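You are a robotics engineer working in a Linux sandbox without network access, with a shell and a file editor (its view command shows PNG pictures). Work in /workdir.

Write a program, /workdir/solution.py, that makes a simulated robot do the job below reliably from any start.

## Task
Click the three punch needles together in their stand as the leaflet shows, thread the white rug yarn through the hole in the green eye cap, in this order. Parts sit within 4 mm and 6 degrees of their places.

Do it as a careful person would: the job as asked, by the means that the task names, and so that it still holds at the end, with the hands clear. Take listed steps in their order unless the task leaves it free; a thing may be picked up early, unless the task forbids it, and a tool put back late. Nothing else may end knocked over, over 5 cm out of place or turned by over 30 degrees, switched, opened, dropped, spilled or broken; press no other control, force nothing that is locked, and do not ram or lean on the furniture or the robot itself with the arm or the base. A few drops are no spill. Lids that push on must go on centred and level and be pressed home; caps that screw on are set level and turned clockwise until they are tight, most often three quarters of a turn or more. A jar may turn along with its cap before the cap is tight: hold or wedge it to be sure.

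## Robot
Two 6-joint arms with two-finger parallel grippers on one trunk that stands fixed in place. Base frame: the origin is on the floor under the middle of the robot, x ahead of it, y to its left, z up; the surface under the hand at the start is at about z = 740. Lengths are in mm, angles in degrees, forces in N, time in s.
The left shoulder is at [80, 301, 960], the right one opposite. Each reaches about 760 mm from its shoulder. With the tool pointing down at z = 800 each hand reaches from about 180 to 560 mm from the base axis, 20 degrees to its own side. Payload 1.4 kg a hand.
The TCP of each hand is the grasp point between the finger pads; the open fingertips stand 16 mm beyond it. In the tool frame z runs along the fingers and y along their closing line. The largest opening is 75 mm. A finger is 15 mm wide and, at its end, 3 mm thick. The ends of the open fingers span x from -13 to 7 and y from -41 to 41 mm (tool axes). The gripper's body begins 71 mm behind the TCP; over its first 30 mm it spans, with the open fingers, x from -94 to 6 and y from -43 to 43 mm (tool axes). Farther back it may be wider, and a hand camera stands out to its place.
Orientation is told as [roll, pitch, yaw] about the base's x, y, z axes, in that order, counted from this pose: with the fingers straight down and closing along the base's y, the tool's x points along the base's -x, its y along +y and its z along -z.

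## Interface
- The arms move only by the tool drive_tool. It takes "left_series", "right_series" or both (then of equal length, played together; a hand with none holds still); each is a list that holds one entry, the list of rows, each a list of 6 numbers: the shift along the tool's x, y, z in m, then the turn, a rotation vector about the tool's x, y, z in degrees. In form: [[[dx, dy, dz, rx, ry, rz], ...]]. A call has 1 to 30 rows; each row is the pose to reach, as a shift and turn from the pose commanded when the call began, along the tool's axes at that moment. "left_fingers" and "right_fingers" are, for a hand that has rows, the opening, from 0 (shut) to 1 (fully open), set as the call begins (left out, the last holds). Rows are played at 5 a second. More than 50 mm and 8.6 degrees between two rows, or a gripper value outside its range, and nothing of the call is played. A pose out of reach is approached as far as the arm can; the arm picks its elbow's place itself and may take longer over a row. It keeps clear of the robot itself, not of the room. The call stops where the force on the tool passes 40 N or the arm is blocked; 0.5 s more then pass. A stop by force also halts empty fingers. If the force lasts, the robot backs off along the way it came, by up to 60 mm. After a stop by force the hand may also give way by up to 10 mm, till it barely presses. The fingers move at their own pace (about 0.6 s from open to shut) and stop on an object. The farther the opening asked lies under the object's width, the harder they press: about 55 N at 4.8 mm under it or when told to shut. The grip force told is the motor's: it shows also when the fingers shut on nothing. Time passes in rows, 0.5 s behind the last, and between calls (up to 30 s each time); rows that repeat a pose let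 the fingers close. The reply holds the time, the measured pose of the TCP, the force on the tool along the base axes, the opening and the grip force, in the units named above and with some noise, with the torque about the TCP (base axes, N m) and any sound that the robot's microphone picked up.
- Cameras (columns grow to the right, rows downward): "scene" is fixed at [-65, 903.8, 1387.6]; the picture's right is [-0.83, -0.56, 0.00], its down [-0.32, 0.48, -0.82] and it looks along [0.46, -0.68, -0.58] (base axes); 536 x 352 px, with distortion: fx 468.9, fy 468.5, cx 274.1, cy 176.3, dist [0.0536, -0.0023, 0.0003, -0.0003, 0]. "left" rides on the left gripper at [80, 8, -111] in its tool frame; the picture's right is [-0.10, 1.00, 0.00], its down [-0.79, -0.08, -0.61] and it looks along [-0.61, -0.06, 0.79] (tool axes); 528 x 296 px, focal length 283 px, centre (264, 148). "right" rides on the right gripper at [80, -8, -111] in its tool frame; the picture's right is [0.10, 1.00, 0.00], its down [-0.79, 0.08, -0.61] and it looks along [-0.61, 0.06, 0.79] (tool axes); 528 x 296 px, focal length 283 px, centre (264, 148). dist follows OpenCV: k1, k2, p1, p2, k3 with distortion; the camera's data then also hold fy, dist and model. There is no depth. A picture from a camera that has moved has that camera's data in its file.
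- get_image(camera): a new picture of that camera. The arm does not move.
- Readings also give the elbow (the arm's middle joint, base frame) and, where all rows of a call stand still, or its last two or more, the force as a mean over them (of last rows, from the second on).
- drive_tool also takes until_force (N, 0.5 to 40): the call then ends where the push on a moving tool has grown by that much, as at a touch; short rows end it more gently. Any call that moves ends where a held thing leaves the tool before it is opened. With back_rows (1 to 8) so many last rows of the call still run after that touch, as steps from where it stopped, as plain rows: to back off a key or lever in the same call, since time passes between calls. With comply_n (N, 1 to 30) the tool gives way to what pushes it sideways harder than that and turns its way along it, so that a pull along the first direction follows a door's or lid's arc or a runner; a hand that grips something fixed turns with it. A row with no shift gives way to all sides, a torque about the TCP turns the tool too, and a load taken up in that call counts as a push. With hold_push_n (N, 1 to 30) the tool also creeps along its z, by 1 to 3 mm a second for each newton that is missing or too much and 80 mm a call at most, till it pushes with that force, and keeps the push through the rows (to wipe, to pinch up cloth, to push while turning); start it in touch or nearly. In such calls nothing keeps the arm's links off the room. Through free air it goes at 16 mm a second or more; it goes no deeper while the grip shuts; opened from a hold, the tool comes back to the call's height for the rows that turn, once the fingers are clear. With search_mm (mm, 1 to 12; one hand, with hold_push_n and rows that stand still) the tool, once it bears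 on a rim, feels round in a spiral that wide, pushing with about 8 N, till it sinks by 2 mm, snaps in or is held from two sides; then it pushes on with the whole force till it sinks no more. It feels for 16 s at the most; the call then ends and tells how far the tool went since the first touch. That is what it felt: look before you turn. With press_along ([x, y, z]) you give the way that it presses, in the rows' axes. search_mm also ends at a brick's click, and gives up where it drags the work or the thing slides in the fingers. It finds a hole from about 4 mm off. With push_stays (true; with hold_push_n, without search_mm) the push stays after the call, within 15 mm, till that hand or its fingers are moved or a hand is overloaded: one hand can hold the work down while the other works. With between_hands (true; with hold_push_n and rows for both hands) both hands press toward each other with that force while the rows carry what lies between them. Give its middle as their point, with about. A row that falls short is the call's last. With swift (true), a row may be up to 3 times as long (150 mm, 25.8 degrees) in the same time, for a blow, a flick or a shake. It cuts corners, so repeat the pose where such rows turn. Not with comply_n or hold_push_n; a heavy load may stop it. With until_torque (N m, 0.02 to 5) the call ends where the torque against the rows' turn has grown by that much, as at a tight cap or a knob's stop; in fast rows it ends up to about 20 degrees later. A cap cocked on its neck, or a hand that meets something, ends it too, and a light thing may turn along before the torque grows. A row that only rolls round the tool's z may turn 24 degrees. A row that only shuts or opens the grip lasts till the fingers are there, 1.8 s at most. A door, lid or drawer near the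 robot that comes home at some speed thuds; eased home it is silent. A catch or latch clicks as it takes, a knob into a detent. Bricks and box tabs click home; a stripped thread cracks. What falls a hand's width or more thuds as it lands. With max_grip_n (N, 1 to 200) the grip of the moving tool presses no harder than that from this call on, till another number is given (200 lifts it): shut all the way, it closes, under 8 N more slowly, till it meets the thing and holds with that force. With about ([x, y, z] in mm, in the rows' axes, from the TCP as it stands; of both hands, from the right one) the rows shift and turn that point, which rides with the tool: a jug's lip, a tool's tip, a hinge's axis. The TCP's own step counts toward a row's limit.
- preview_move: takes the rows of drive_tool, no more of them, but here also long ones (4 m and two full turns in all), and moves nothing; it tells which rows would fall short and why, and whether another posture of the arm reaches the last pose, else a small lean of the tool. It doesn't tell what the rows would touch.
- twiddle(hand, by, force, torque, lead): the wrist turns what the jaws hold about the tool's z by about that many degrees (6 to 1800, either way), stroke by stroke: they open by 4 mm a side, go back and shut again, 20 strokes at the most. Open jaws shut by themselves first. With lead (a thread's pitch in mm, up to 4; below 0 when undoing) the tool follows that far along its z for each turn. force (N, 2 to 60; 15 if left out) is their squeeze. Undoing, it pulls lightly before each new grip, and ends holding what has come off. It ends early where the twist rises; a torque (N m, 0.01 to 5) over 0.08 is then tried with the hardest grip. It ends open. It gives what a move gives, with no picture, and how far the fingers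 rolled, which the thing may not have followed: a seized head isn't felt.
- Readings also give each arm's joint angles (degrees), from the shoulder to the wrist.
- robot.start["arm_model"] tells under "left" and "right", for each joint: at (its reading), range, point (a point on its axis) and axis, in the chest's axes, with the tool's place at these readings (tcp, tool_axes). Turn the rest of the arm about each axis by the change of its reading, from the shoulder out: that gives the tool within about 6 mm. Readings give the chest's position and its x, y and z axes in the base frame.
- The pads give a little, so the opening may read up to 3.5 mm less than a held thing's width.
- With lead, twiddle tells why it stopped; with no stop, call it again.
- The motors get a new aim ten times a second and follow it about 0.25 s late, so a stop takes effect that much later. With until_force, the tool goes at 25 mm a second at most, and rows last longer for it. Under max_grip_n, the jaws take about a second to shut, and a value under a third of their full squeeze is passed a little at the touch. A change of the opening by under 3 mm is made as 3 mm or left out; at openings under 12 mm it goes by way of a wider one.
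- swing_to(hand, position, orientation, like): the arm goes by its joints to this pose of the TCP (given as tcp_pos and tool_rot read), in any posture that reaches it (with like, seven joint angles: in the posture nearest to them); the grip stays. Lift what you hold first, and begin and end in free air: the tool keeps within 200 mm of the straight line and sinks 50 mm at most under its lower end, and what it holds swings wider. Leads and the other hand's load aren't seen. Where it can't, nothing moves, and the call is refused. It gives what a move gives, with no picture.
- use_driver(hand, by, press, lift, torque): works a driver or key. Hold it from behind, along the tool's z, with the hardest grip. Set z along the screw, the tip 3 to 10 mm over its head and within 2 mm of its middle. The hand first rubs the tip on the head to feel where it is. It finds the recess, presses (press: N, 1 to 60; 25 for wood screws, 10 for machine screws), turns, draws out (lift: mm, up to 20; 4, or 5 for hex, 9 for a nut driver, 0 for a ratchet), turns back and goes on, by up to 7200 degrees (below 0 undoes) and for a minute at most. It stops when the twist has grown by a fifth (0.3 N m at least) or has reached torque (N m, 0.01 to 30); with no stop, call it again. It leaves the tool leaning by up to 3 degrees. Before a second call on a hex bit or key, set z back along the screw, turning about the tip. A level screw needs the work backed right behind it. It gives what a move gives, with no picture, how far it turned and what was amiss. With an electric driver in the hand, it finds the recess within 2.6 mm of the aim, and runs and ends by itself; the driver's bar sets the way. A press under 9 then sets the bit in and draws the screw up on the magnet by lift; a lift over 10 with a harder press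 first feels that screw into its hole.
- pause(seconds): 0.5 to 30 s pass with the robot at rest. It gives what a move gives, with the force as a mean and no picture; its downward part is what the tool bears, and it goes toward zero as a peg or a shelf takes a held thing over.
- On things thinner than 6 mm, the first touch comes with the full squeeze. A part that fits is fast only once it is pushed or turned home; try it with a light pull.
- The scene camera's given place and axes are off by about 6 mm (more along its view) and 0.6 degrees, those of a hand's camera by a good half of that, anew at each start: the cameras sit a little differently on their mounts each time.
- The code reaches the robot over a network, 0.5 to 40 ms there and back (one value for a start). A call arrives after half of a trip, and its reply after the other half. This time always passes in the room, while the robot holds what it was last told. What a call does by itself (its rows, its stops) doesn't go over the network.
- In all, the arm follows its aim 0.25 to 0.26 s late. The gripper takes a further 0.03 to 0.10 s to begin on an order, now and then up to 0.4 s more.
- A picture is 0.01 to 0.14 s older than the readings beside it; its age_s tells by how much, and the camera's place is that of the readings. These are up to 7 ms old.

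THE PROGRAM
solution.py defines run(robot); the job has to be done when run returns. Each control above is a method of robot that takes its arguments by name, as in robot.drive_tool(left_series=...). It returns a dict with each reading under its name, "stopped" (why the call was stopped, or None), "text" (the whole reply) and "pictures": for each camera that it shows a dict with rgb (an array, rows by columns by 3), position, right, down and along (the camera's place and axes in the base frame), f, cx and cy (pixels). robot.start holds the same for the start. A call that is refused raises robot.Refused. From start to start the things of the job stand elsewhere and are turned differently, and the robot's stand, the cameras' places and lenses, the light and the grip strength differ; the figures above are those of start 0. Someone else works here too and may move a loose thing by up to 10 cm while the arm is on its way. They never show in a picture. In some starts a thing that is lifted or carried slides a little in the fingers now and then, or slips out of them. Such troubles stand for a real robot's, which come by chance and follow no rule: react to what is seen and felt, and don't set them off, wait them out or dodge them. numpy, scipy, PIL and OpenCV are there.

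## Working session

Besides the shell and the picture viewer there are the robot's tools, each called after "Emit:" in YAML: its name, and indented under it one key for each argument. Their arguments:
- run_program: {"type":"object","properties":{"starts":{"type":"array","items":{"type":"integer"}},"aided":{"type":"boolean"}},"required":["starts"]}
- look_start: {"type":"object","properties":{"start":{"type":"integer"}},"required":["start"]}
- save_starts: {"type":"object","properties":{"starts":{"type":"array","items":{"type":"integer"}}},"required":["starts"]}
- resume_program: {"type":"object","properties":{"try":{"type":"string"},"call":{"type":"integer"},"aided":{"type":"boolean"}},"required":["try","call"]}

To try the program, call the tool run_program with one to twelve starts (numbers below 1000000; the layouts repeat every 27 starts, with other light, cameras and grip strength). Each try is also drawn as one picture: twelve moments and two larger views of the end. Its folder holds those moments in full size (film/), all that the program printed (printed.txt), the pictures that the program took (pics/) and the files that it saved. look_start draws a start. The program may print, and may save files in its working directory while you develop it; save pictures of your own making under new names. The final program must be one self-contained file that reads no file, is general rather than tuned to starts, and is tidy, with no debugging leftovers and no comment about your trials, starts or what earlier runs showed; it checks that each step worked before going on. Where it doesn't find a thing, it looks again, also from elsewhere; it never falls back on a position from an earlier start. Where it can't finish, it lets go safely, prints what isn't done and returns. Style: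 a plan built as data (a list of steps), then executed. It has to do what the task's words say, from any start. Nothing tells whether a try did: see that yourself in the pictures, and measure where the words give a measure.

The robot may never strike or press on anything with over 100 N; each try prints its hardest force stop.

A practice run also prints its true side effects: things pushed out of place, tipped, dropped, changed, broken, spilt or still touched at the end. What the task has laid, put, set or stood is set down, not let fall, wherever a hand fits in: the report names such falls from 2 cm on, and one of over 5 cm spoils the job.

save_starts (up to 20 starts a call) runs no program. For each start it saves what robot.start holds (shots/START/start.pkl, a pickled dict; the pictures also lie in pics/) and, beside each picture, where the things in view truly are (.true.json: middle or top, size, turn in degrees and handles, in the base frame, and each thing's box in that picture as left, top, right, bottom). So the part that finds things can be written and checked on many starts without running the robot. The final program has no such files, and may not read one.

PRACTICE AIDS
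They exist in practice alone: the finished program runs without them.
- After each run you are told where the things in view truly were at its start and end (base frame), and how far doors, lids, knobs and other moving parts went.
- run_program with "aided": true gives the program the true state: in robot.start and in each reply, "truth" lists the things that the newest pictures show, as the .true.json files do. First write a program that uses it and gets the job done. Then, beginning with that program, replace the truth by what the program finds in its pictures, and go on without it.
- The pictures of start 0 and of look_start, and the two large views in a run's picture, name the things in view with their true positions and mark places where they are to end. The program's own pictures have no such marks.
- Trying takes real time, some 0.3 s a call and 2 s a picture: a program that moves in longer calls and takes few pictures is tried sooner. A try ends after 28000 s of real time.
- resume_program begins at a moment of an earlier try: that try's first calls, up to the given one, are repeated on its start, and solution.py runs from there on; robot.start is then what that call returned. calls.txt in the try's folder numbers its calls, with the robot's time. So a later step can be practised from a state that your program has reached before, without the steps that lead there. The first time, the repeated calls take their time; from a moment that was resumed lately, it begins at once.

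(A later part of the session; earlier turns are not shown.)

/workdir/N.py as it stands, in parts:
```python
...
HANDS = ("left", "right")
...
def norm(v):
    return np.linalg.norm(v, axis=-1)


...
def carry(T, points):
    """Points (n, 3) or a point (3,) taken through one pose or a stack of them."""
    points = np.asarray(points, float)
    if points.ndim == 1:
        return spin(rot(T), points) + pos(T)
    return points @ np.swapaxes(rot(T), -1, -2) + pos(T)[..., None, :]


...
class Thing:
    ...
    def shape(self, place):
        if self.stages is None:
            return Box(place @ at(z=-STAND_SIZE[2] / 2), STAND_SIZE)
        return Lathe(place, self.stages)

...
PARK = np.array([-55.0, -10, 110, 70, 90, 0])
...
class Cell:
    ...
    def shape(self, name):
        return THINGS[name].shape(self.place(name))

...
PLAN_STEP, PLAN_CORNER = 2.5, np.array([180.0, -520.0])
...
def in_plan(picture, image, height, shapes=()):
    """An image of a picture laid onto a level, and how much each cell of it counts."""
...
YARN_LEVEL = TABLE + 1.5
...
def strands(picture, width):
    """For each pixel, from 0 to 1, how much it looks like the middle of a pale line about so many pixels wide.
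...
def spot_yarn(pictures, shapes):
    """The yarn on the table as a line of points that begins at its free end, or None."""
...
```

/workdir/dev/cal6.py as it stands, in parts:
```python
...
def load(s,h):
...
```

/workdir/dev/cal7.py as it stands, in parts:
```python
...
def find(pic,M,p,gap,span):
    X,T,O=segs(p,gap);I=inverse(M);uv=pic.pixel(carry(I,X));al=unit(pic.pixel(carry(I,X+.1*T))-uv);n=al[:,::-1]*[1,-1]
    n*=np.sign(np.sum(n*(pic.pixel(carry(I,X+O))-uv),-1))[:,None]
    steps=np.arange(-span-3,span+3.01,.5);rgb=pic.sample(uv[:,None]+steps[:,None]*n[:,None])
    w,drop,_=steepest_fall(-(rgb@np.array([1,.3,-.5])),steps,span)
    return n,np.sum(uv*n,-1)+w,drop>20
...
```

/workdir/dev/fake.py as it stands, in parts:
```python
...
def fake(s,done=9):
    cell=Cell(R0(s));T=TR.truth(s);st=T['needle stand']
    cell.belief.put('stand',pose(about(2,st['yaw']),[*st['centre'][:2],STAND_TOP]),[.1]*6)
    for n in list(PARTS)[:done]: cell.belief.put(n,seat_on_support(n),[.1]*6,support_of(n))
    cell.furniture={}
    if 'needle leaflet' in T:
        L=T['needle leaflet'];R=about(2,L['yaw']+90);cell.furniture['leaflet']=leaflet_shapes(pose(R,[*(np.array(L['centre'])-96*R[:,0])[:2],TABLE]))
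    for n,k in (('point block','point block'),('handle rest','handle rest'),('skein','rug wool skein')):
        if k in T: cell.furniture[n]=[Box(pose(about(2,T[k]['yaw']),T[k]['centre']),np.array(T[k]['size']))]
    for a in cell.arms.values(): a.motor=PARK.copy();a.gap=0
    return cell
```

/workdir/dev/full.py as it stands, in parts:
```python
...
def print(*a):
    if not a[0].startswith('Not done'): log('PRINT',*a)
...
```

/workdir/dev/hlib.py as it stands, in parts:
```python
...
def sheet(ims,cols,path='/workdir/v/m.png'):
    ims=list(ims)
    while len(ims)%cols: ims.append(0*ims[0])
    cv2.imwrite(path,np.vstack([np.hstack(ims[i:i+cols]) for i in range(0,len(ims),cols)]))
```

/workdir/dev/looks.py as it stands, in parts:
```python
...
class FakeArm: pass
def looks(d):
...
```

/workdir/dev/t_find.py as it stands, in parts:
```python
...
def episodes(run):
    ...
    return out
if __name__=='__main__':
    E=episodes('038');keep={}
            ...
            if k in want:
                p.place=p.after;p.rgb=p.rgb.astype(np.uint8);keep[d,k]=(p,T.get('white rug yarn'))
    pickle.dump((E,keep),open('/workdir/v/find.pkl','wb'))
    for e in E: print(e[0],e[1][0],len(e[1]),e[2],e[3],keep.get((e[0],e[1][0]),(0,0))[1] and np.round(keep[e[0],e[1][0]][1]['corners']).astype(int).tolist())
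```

View /workdir/v/m.png

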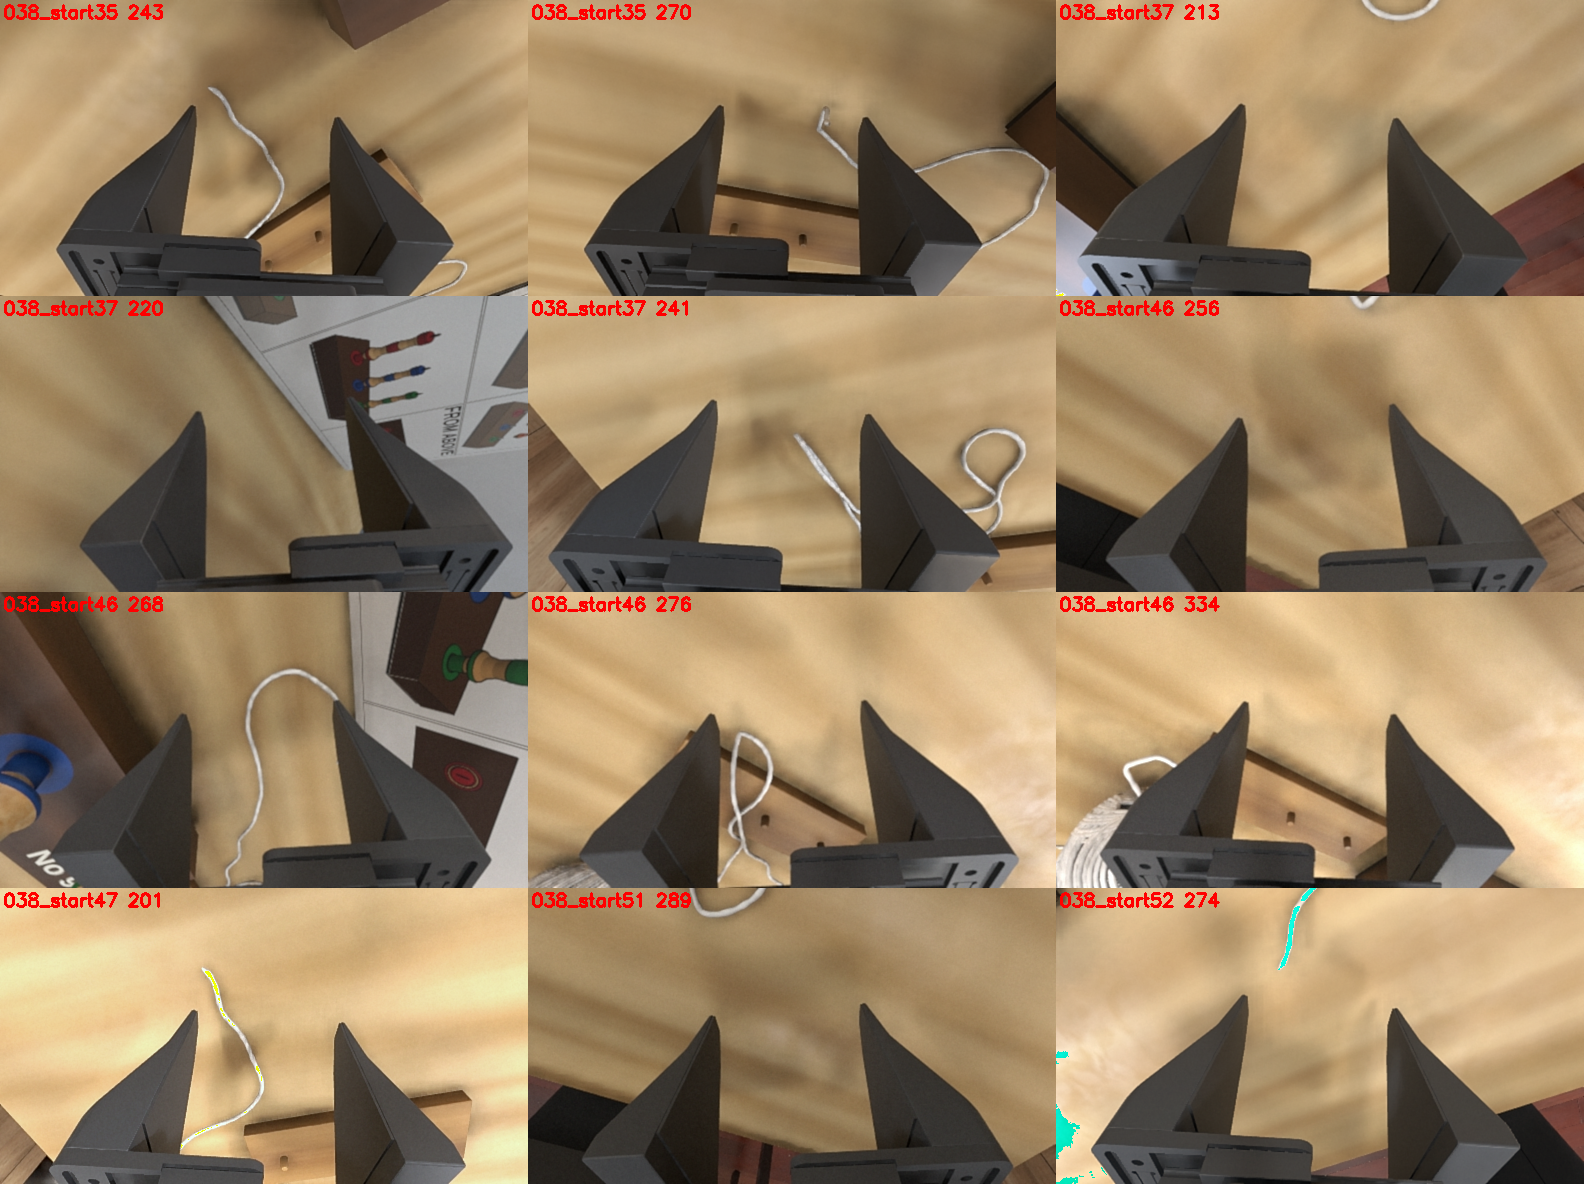

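```bash
cd /workdir; cat src/p8_a* | sed -n 1,75p; grep -n "def paleness" -A8 src/*; grep -n "REST\|SKEIN\|BLOCK_SIZE" src/p4* src/p8_a* | head -20; sed -n '/^def spot_furniture/,$p' src/p8_a*
```

```text
# ---------------------------------------------------------------- the furniture, seen in plan

PLAN_STEP, PLAN_CORNER = 2.5, np.array([180.0, -520.0])
PLAN = np.stack(np.meshgrid(np.arange(PLAN_CORNER[0], 960, PLAN_STEP), np.arange(PLAN_CORNER[1], 760, PLAN_STEP)), -1)
INLAND = np.all((PLAN > [280, -300]) & (PLAN < [760, 590]), -1)  # clear of the edges of the table
REST_SIZE, PEG_TOP, PEG_SPACING = np.array([160.0, 60.0, 10.0]), 21.0, 50.0
SKEIN_SIZE = np.array([147.0, 78.0, 70.0])
LEAFLET_WIDTH, LEAFLET_LENGTH, LEAFLET_LEAN = 420.0, 328.0, 36.0


def plan_points(height):
    return np.concatenate([PLAN, np.full(PLAN.shape[:2] + (1,), height)], -1)


def in_plan(picture, image, height, shapes=()):
    """An image of a picture laid onto a level, and how much each cell of it counts."""
    points = plan_points(height)
    coarse = points[1::3, 1::3]
    seen = picture.shows(coarse, 3)
    seen[seen] = ~hidden_by(shapes, pos(picture.place), coarse[seen])
    way = pos(picture.place) - coarse
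    weight = cv2.erode(seen.astype(np.float32), np.ones((3, 3))) * np.clip(350 * way[..., 2] / norm(way) ** 2, 0, 1) ** 3
    return lookup(image, picture.project(points)), cv2.resize(weight.astype(np.float32), PLAN.shape[1::-1])


def paleness(picture):
    """From 0 for wood to 1 for what is white or grey."""
    rgb = cv2.GaussianBlur(picture.rgb, (0, 0), 1.0)
    warmth = (rgb[..., 0] - rgb[..., 2]) / (rgb.max(-1) + 25)
    wood = np.percentile(warmth[rgb.max(-1) > 90], 80)
    return np.clip(2.2 - 3 * warmth / max(wood, 0.25), 0, 1) * np.clip(rgb.max(-1) / 30 - 2, 0, 1)


def pale_plan(pictures, height):
    """From -1 where some picture shows wood to 1 where all show something pale; 0 where none shows anything."""
    total = weights = 0
    for picture in pictures:
        pale, weight = in_plan(picture, paleness(picture), height)
        weight = weight * (2.5 - 1.5 * pale)
        total, weights = total + weight * (2 * pale - 1), weights + weight
    return total / (weights + 0.02)


def edge_plan(pictures, height, shapes):
    """Where the pictures agree on edges at a level, by their doubled angle, and on dark dots."""
    total = weights = 0
    for picture in pictures:
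        shade, weight = in_plan(picture, np.log(picture.rgb[..., 1] + 15), height, shapes)
        gx, gy = (cv2.Sobel(shade, cv2.CV_32F, k, 1 - k, scale=1 / 4) for k in (1, 0))
        power = gx**2 + gy**2 + 0.15**2
        dots = np.clip(cv2.morphologyEx(shade, cv2.MORPH_BLACKHAT, np.ones((5, 5))), 0, 1)
        total = total + weight[..., None] * np.dstack([(gx**2 - gy**2) / power, 2 * gx * gy / power, dots])
        weights = weights + weight[..., None]
    return cv2.GaussianBlur(total / (weights + 0.15), (0, 0), 0.7)


def polish(score, start, sizes, rng):
    """Climb from start to better values by random steps; score rates many values at once."""
    best = np.array(start, float)
    for scale in (1, 0.7, 0.5, 0.3, 0.2):
        trials = best + rng.normal(size=(40, len(best))) * sizes * scale * (np.arange(40) > 0)[:, None]
        scores = score(trials)
        best = trials[scores.argmax()]
    return best, scores.max()


def match_plan(maps, points, weights, yaws, rng, allowed=True):
    """The level pose at which a pattern of points, with weights(yaw) for each map, fits best, and its score."""
    reach = int(norm(points).max() / PLAN_STEP) + 2
    best = (-math.inf,)
    for yaw in yaws:
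        kernel = np.zeros((2 * reach + 1, 2 * reach + 1, maps.shape[2]), np.float32)
        columns, rows = np.round(points @ about(2, yaw)[:2, :2].T / PLAN_STEP).astype(int).T + reach
        np.add.at(kernel, (rows, columns), weights(yaw))
        fit = sum(cv2.filter2D(maps[..., k], -1, kernel[..., k], borderType=cv2.BORDER_CONSTANT)
src/p8_a_furniture.py:26:def paleness(picture):
src/p8_a_furniture.py-27-    """From 0 for wood to 1 for what is white or grey."""
src/p8_a_furniture.py-28-    rgb = cv2.GaussianBlur(picture.rgb, (0, 0), 1.0)
src/p8_a_furniture.py-29-    warmth = (rgb[..., 0] - rgb[..., 2]) / (rgb.max(-1) + 25)
src/p8_a_furniture.py-30-    wood = np.percentile(warmth[rgb.max(-1) > 90], 80)
src/p8_a_furniture.py-31-    return np.clip(2.2 - 3 * warmth / max(wood, 0.25), 0, 1) * np.clip(rgb.max(-1) / 30 - 2, 0, 1)
src/p8_a_furniture.py-32-
src/p8_a_furniture.py-33-
src/p8_a_furniture.py-34-def pale_plan(pictures, height):
src/p4_things.py:5:BLOCK_SIZE = np.array([160.0, 48.0, 40.0])
src/p8_a_furniture.py:6:REST_SIZE, PEG_TOP, PEG_SPACING = np.array([160.0, 60.0, 10.0]), 21.0, 50.0
src/p8_a_furniture.py:7:SKEIN_SIZE = np.array([147.0, 78.0, 70.0])
src/p8_a_furniture.py:129:    length, width, _ = SKEIN_SIZE
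src/p8_a_furniture.py:145:    furniture["skein"] = [Box(place @ at(z=SKEIN_SIZE[2] / 2), SKEIN_SIZE + 6)]
src/p8_a_furniture.py:147:    place, fit2 = spot_board(pictures, BLOCK_SIZE, 1.0, solid, cell.rng)
src/p8_a_furniture.py:148:    furniture["point block"] = [Box(place @ at(z=BLOCK_SIZE[2] / 2), BLOCK_SIZE + [2, 2, 0])]
src/p8_a_furniture.py:150:    place, fit3 = spot_board(pictures, REST_SIZE, 0.0, solid, cell.rng)
src/p8_a_furniture.py:151:    furniture["handle rest"] = [Box(place @ at(z=REST_SIZE[2] / 2), REST_SIZE + [2, 2, 0])]
def spot_furniture(cell, pictures):
    """Find what the arms must keep off."""
    furniture, solid = {}, [STAND.shape(cell.place("stand"))]
    foot, fit = spot_leaflet(pictures, cell.rng)
    furniture["leaflet"] = leaflet_shapes(foot)
    solid += furniture["leaflet"]
    place, fit1 = spot_skein(pictures, solid, cell.rng)
    furniture["skein"] = [Box(place @ at(z=SKEIN_SIZE[2] / 2), SKEIN_SIZE + 6)]
    solid += furniture["skein"]
    place, fit2 = spot_board(pictures, BLOCK_SIZE, 1.0, solid, cell.rng)
    furniture["point block"] = [Box(place @ at(z=BLOCK_SIZE[2] / 2), BLOCK_SIZE + [2, 2, 0])]
    solid += furniture["point block"]
    place, fit3 = spot_board(pictures, REST_SIZE, 0.0, solid, cell.rng)
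    furniture["handle rest"] = [Box(place @ at(z=REST_SIZE[2] / 2), REST_SIZE + [2, 2, 0])]
    furniture["handle rest"] += [Rod(carry(place, [x, 0, 0]), carry(place, [x, 0, PEG_TOP - 5]), 6)
                                 for x in (-PEG_SPACING, 0, PEG_SPACING)]
    cell.fits = fit, fit1, fit2, fit3
    return furniture
```

```bash
cd /workdir/dev; cat > t_find2.py <<'E'
from t_find import *
def load_cases():
    """(tag, cell, pictures) for each search: first look, first look + first sweep"""
    E=episodes('038');out=[]
    for d in sorted({e[0] for e in E}):
        mine=[e for e in E if e[0]==d and len(e[1])>1]
        if not mine: continue
        P={k:(c,p) for k,n,c,p,T in looks(d) if any(k in e[1][:14] for e in mine)}
        for _,ks,prev,res in mine:
            ps=[P[k][1] for k in ks[:14]]
            for p in ps: p.place=p.after;p.rgb=p.rgb.astype(np.float16);p.maps={}
            c=P[ks[0]][0];out.append((f'{d[9:]}/{ks[0]}',c.belief,c.furniture,ps,res))
    return out
if __name__=='__main__':
    pickle.dump(load_cases(),open('/workdir/v/find.pkl','wb'))
E
cat > t_find3.py <<'E'
from hlib import *
def cases():
    for tag,B,furn,ps,res in Un(open('/workdir/v/find.pkl','rb')).load():
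        c=Cell.__new__(Cell);c.belief=B;c.furniture=furn;c.arms={h:FakeArm() for h in HANDS};c.rng=np.random.default_rng(0)
        for h in HANDS: c.arms[h].q=PARK
        for p in ps: p.rgb=p.rgb.astype(np.float32)
        yield tag,c,ps,res
def px(P): return np.round((np.asarray(P)[...,:2]-PLAN_CORNER)/PLAN_STEP).astype(np.int32)
def colour_plan(c,pics):
    tot=w=0
    for p in pics:
        im,k=in_plan(p,p.rgb,YARN_LEVEL);k=k**3;tot=tot+im*k[...,None];w=w+k[...,None]
    return np.ascontiguousarray((tot/(w+1e-9)).clip(0,255).astype(np.uint8)[...,::-1])
def boxes(c,im):
    for n,shapes in list(c.furniture.items())+[('stand',[c.shape('stand')])]:
        for b in shapes:
            if isinstance(b,Box): cv2.polylines(im,[cv2.convexHull(px(carry(b.place,np.array(list(itertools.product((-.5,.5),repeat=3)))*b.size)))],True,(255,100,0),1)
if __name__=='__main__':
  ims=[]
  for tag,c,ps,res in cases():
    ps=ps[:6];total=weights=0
    for p in ps:
        line,weight=in_plan(p,strands(p,2.5)[...,0],YARN_LEVEL,[c.shape('stand')]);total,weights=total+weight**2*line,weights+weight**2
    ev=np.dstack([(total/(weights+.002)*255).clip(0,255).astype(np.uint8)]*3);im=colour_plan(c,ps);boxes(c,ev)
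    L=spot_yarn(ps[1:],[c.shape('stand')])
    if L is not None: cv2.circle(ev,tuple(px(L[0])),5,(0,0,255),1)
    im=np.vstack([im[20:330],ev[20:330]]);cv2.putText(im,tag,(3,18),0,.6,(0,0,255),2);ims.append(im)
  sheet(ims,6)
E
export OMP_NUM_THREADS=1 OPENBLAS_NUM_THREADS=1; time timeout 250 python3 t_find2.py; time timeout 300 python3 t_find3.py
```

```text
real	0m8.385s
user	0m6.760s
sys	0m0.951s

real	1m50.172s
user	1m46.906s
sys	0m1.307s
```

View /workdir/v/m.png

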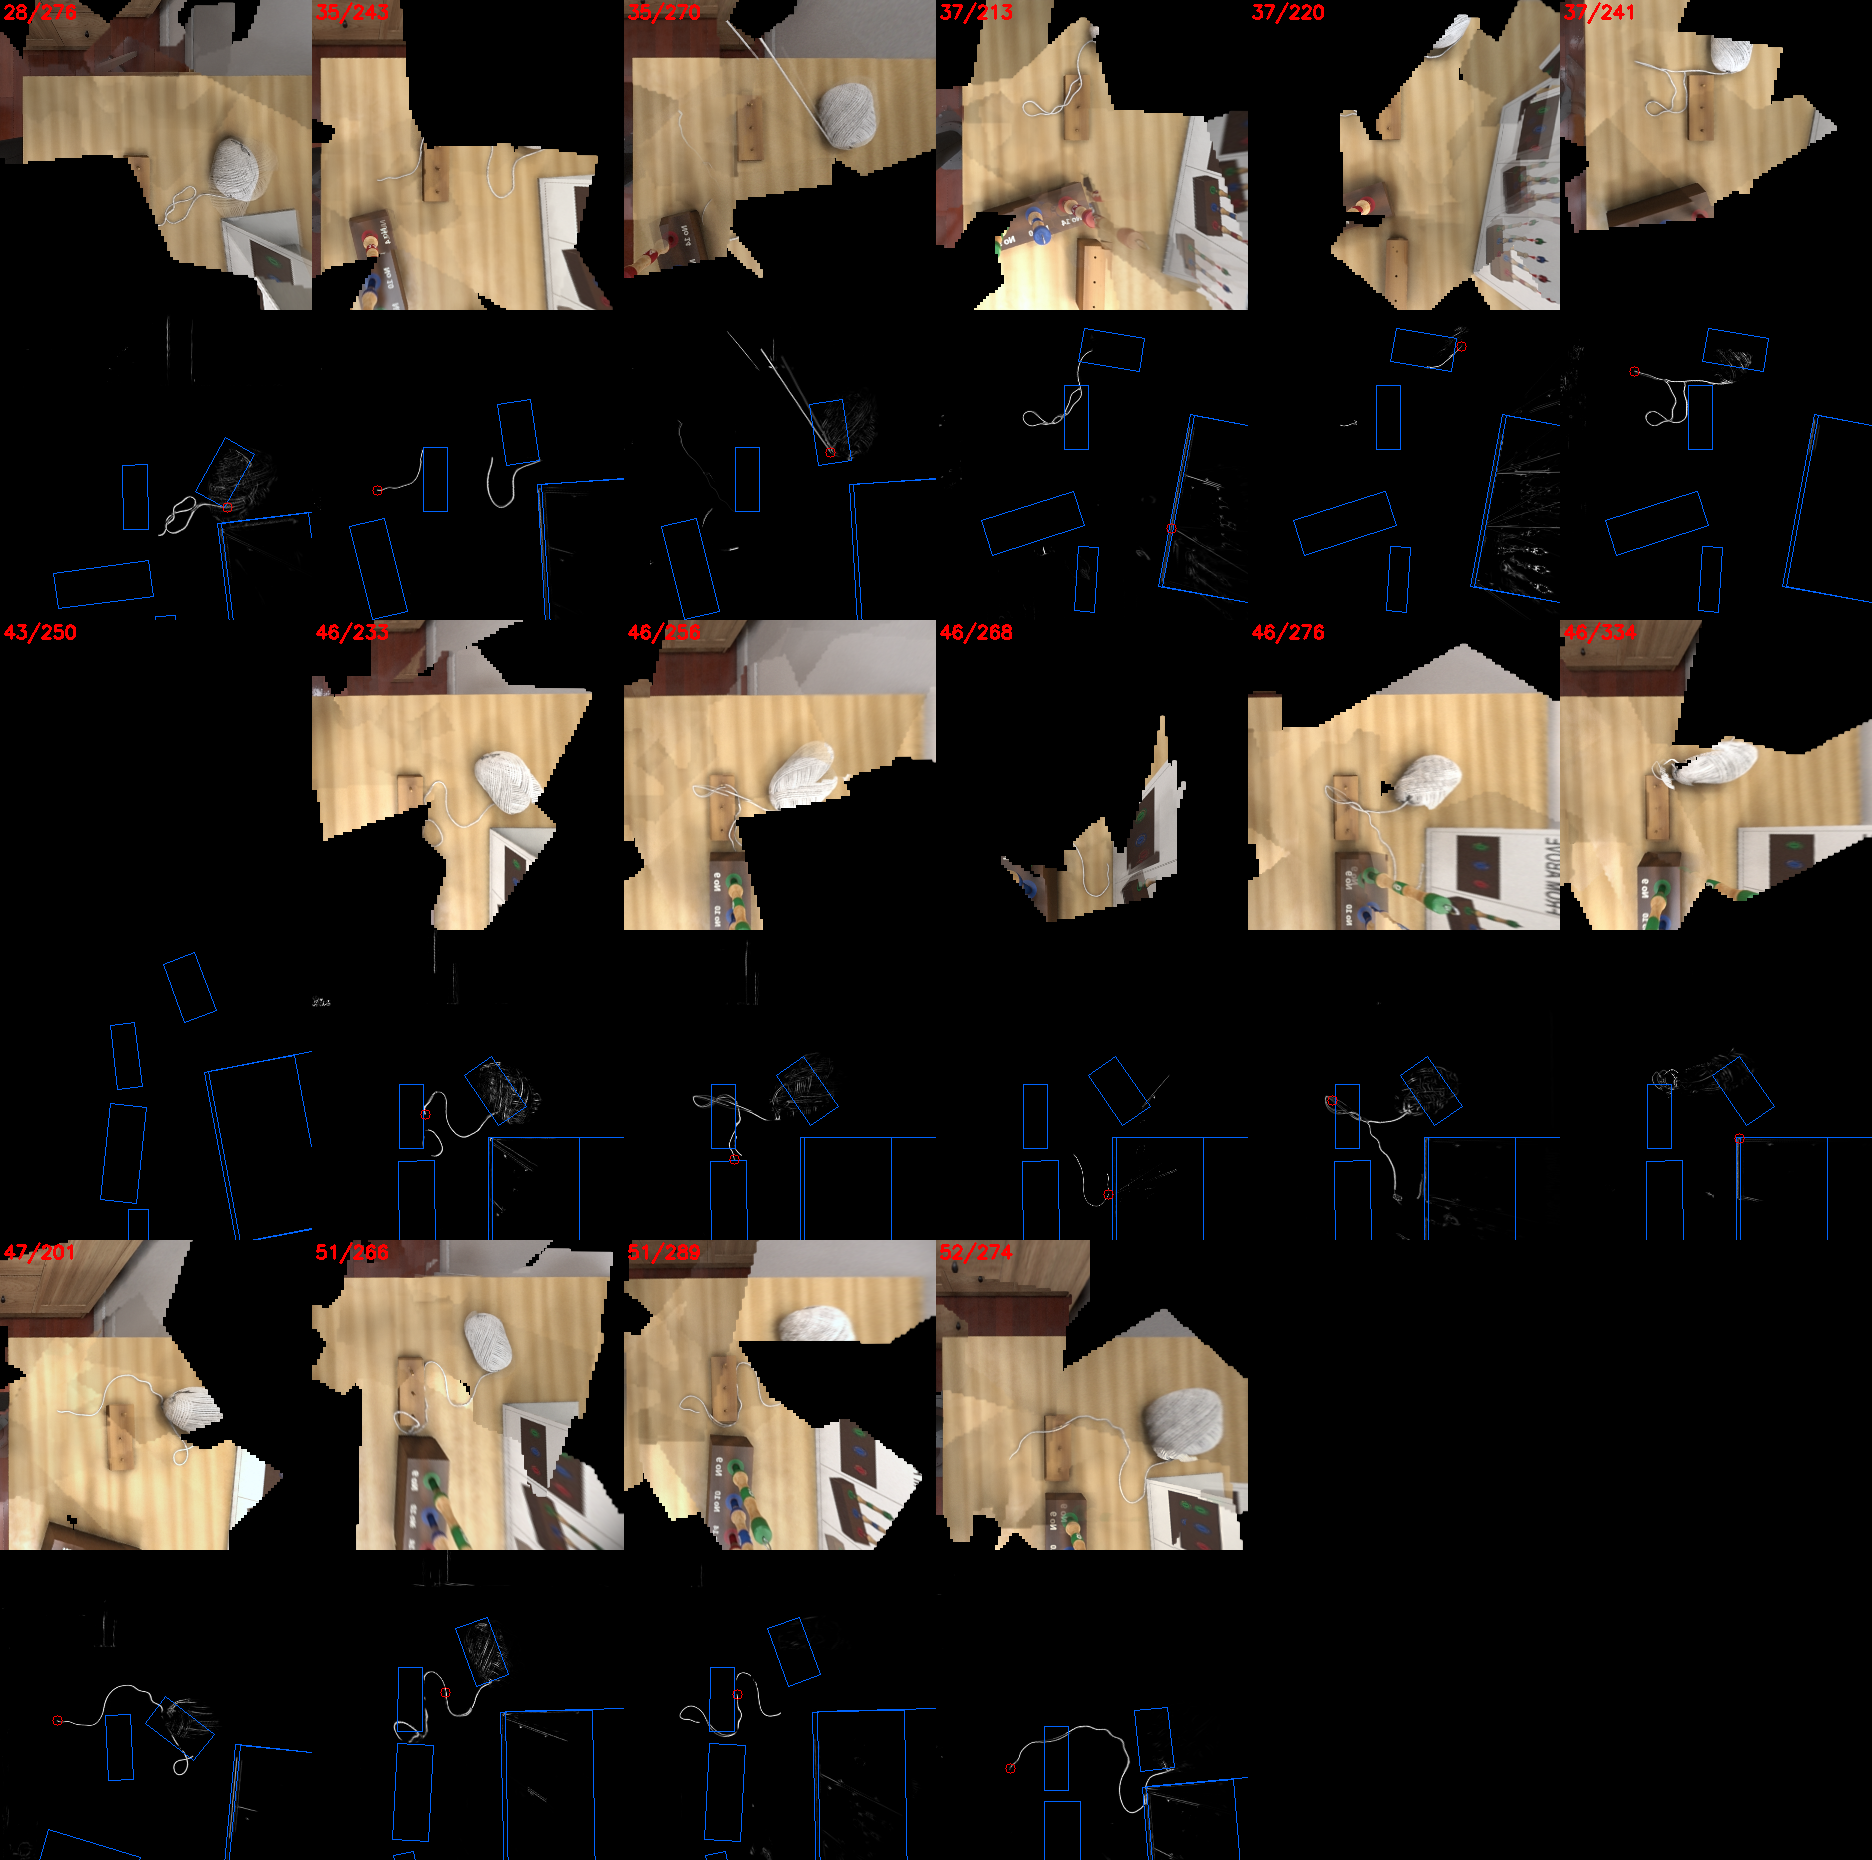

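```bash
cd /workdir/dev; cat > /tmp/t.py <<'E'
import sys;sys.path.insert(0,'/workdir/dev')
from hlib import *
ims=[]
for d,ks in (('038_start35',[271,272,273,276,277,278]),('038_start46',[300,320,333,335,337,348])):
    last=None
    for k,n,c,p,T in looks(d):
        if 'rug wool skein' in T and k>200:
            s=T['rug wool skein'];now=(np.round(s['centre']).tolist(),round(s['yaw']))
            if last is None or norm(np.subtract(now[0],last[0]))>3: print(d,k,now,T.get('white rug yarn',{}).get('corners'));last=now
        if k in ks:
            im=np.ascontiguousarray(p.rgb.clip(0,255).astype(np.uint8)[...,::-1]);cv2.putText(im,f'{d} {k} {p.camera}',(3,18),0,.6,(0,0,255),2);ims.append(im)
sheet(ims,3)
E
python3 /tmp/t.py
```

```text
038_start35 237 ([697.0, -171.0, 775.0], -104) [[715.0, -95.0, 764.0], [646.0, 20.0, 741.0], [492.0, -199.0, 741.0], [593.0, -246.0, 741.0]]
038_start46 201 ([648.0, -67.0, 775.0], -128) [[693.0, -9.0, 772.0], [454.0, 134.0, 902.0], [469.0, -37.0, 741.0], [536.0, -75.0, 741.0]]
038_start46 256 ([600.0, -63.0, 775.0], -49) [[551.0, -8.0, 772.0], [500.0, 96.0, 742.0], [362.0, -41.0, 741.0], [361.0, -52.0, 742.0]]
038_start46 297 ([419.0, -262.0, 807.0], 45) [[629.0, 144.0, 741.0], [546.0, 154.0, 742.0], [374.0, -300.0, 893.0], [377.0, -302.0, 890.0]]
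038_start46 298 ([393.0, -119.0, 819.0], -100) [[629.0, 144.0, 741.0], [573.0, 160.0, 742.0], [345.0, -96.0, 763.0], [390.0, -116.0, 892.0]]
038_start46 299 ([283.0, 24.0, 845.0], -66) [[607.0, 114.0, 741.0], [607.0, 114.0, 741.0], [274.0, 37.0, 951.0], [377.0, -73.0, 746.0]]
038_start46 300 ([555.0, -151.0, 833.0], -83) [[601.0, 108.0, 741.0], [544.0, 96.0, 742.0], [471.0, -113.0, 741.0], [536.0, -189.0, 832.0]]
038_start46 301 ([185.0, -472.0, 864.0], 157) [[224.0, -506.0, 431.0], [185.0, -472.0, 971.0], [185.0, -472.0, 938.0], [191.0, -518.0, 347.0]]
038_start46 303 ([188.0, -473.0, 864.0], 164) [[215.0, -503.0, 439.0], [185.0, -472.0, 971.0], [178.0, -518.0, 349.0], [209.0, -509.0, 483.0]]
038_start46 318 ([609.0, -203.0, 799.0], -100) [[618.0, -293.0, 441.0], [614.0, -125.0, 859.0], [611.0, -124.0, 874.0], [613.0, -291.0, 696.0]]
038_start46 319 ([658.0, -156.0, 801.0], -136) [[697.0, -104.0, 844.0], [690.0, -93.0, 880.0], [641.0, -286.0, 723.0], [651.0, -298.0, 477.0]]
038_start46 320 ([525.0, -84.0, 780.0], 0) [[684.0, -290.0, 676.0], [460.0, -67.0, 753.0], [428.0, -100.0, 757.0], [681.0, -314.0, 508.0]]
```

View /workdir/v/m.png

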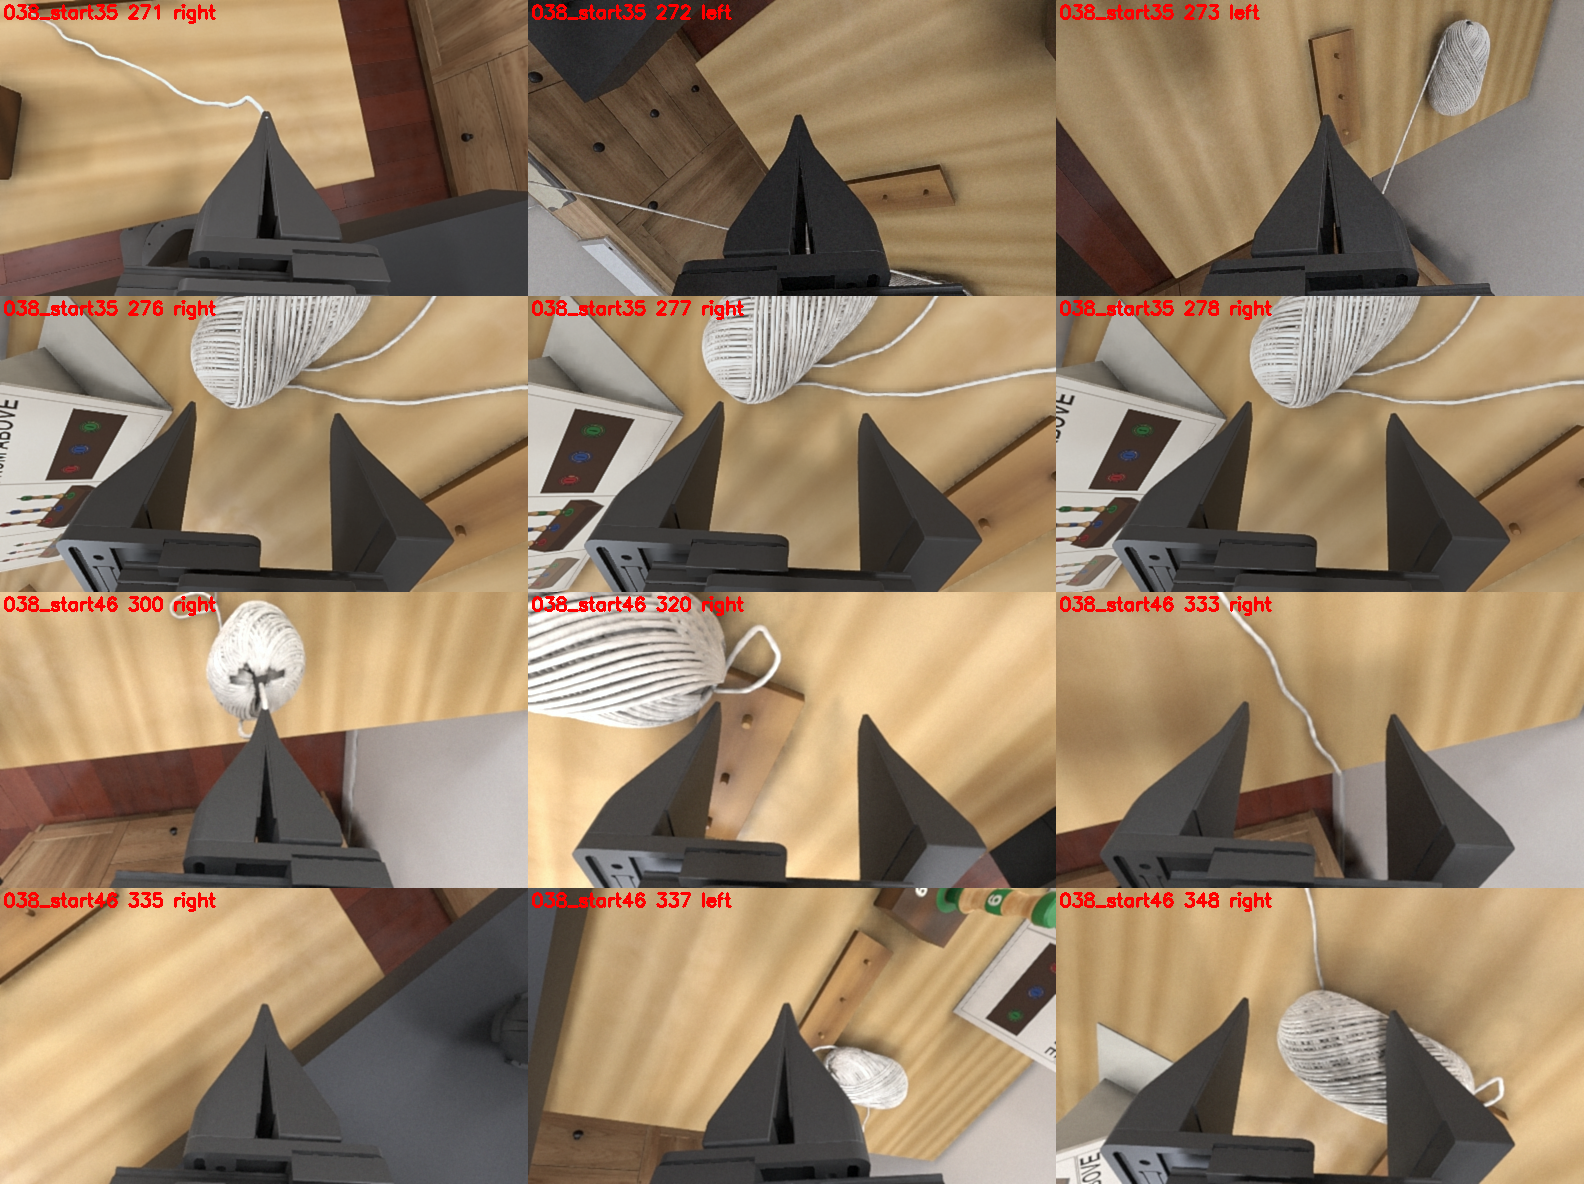

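```bash
cd /workdir; grep -n "def hidden_by" -A12 src/*; grep -n "def lookup" -A8 src/*; grep -n "def shows" -A12 src/*; grep -n "def on_level" -A6 src/*; grep -n "def leaflet_shapes" -A8 src/*; grep -n "def clearance" -A14 src/*; grep -n "cell.yarn\b\|strands" src/* | grep -v "^src/pb"
```

```text
src/p3_sight.py:123:def hidden_by(shapes, eye, points):
src/p3_sight.py-124-    """Which points have one of the shapes between them and the eye."""
src/p3_sight.py-125-    hidden = np.zeros(len(points), bool)
src/p3_sight.py-126-    if len(points):
src/p3_sight.py-127-        way = unit(eye - points)
src/p3_sight.py-128-        samples = points[:, None] + way[:, None] * np.geomspace(2, 220, 26)[:, None]
src/p3_sight.py-129-        for shape in shapes:
src/p3_sight.py-130-            centre, size = shape.bounds()
src/p3_sight.py-131-            along = np.maximum(np.sum((centre - points) * way, -1), 0)
src/p3_sight.py-132-            near = norm(points + along[:, None] * way - centre) < size
src/p3_sight.py-133-            if near.any():
src/p3_sight.py-134-                hidden[near] |= shape.distance(samples[near]).min(-1) < -0.4
src/p3_sight.py-135-    return hidden
src/p3_sight.py:17:def lookup(image, pixels):
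src/p3_sight.py-18-    """Values of an image at fractional pixels."""
src/p3_sight.py-19-    flat = np.asarray(pixels, np.float32).reshape(-1, 2)
src/p3_sight.py-20-    padded = np.zeros((-(-len(flat) // 256) * 256, 2), np.float32)
src/p3_sight.py-21-    padded[:len(flat)] = flat
src/p3_sight.py-22-    values = cv2.remap(image, padded.reshape(-1, 256, 2), None, cv2.INTER_LINEAR, borderMode=cv2.BORDER_REPLICATE)
src/p3_sight.py-23-    return values.reshape((len(padded),) + image.shape[2:])[:len(flat)].reshape(np.shape(pixels)[:-1] + image.shape[2:])
src/p3_sight.py-24-
src/p3_sight.py-25-
src/p3_sight.py:63:    def shows(self, points, margin=2.0):
src/p3_sight.py-64-        """Which points are in the picture and not behind the camera's own gripper."""
src/p3_sight.py-65-        points = self.local(points)
src/p3_sight.py-66-        uv = self.pixel(points)
src/p3_sight.py-67-        seen = (points[..., 2] > 20) & (uv > margin).all(-1) & (uv < self.size - 1 - margin).all(-1)
src/p3_sight.py-68-        for planes in self.screens:
src/p3_sight.py-69-            seen &= ~behind(planes, points)
src/p3_sight.py-70-        return seen
src/p3_sight.py-71-
src/p3_sight.py-72-    def likeness(self, colour):
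src/p3_sight.py-73-        """For each pixel, from 0 to 1, how much it looks like a colour."""
src/p3_sight.py-74-        if colour not in self.maps:
src/p3_sight.py-75-            rgb = cv2.GaussianBlur(self.rgb, (0, 0), 0.6)
src/p3_sight.py:59:    def on_level(self, pixels, height):
src/p3_sight.py-60-        d, eye = self.ray(pixels), pos(self.place)
src/p3_sight.py-61-        return eye + d * ((height - eye[2]) / np.minimum(d[..., 2], -1e-3))[..., None]
src/p3_sight.py-62-
src/p3_sight.py-63-    def shows(self, points, margin=2.0):
src/p3_sight.py-64-        """Which points are in the picture and not behind the camera's own gripper."""
src/p3_sight.py-65-        points = self.local(points)
src/p8_a_furniture.py:97:def leaflet_shapes(foot):
src/p8_a_furniture.py-98-    sheet = foot @ pose(about(1, LEAFLET_LEAN), np.zeros(3))
src/p8_a_furniture.py-99-    return [Box(sheet @ at(15, 0, LEAFLET_LENGTH / 2), np.array([36, LEAFLET_WIDTH + 16, LEAFLET_LENGTH + 12])),
src/p8_a_furniture.py-100-            Box(foot @ at(205, 0, 0), np.array([400, LEAFLET_WIDTH + 16, 40]))]
src/p8_a_furniture.py-101-
src/p8_a_furniture.py-102-
src/p8_a_furniture.py-103-def mark_border(cell, spots):
src/p8_a_furniture.py-104-    """Other people's things stand farther left than any spot where one of the job has been: low at first, then higher."""
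src/p8_a_furniture.py-105-    cell.border = max(cell.border, *np.array(spots)[:, 1])
src/p2_room.py:103:def clearance(points, radii, obstacles, reach=60.0):
src/p2_room.py-104-    """Distance of each ball to the obstacles, up to reach."""
src/p2_room.py-105-    flat = points.reshape(-1, 3)
src/p2_room.py-106-    room, sizes = np.full(len(flat), float(reach)), np.resize(radii, len(flat))
src/p2_room.py-107-    squares = np.sum(flat**2, -1)
src/p2_room.py-108-    for shape in obstacles:
src/p2_room.py-109-        centre, size = shape.bounds()
src/p2_room.py-110-        near = squares - 2 * flat @ centre + centre @ centre < (size + reach + sizes) ** 2
src/p2_room.py-111-        if near.any():
src/p2_room.py-112-            room[near] = np.minimum(room[near], shape.distance(flat[near]) - sizes[near])
src/p2_room.py-113-    return room.reshape(points.shape[:-1])
src/p2_room.py-114-
src/p2_room.py-115-
src/p2_room.py-116-def body_room(hand, q, balls):
src/p2_room.py-117-    """How far an arm with these balls at its hand stays from the robot's trunk and its own upper arm."""
src/p7_cell.py:21:        self.yarn = self.strands = None  # its line on the table from the free end on, and all spots near there with yarn
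src/p8_survey.py:255:    cell.yarn = spot_yarn(pictures, [cell.shape("stand")])
src/p9_grasps.py:190:            if cell.yarn is not None:
src/p9_grasps.py:191:                spots = spots[norm(spots[:, None] - cell.yarn[::3]).min(-1) > 55]
src/pc_thread.py:56:    scores = pinch_ease(cell, hand, pinch_at(cell.yarn, out, side, angles)) / (1 + norm(angles / [40, 18, 11]) ** 2)
src/pc_thread.py:57:    own = point_along(cell.yarn, out + np.arange(-9.0, 24, 2))
src/pc_thread.py:58:    strays = np.sum((norm(cell.strands - own[8]) < 10) & (norm(cell.strands[:, None] - own).min(-1) > 3.5))
src/pc_thread.py:89:        return shifted(pinch_at(cell.yarn, pinch.out, pinch.side, pinch.angles), height * UP)
src/pc_thread.py:94:    cell.yarn = realign(cell.look(hand), cell.yarn, pinch.out)
src/pc_thread.py:137:    cell.yarn_hand, cell.yarn = None, spots[scores.argmax()] * [1, 1, 0] + YARN_LEVEL * UP + np.arange(YARN_OUT + 7, -40, -4)[:, None] * way
src/pc_thread.py:152:        farthest = length_of(cell.yarn) - 10
```

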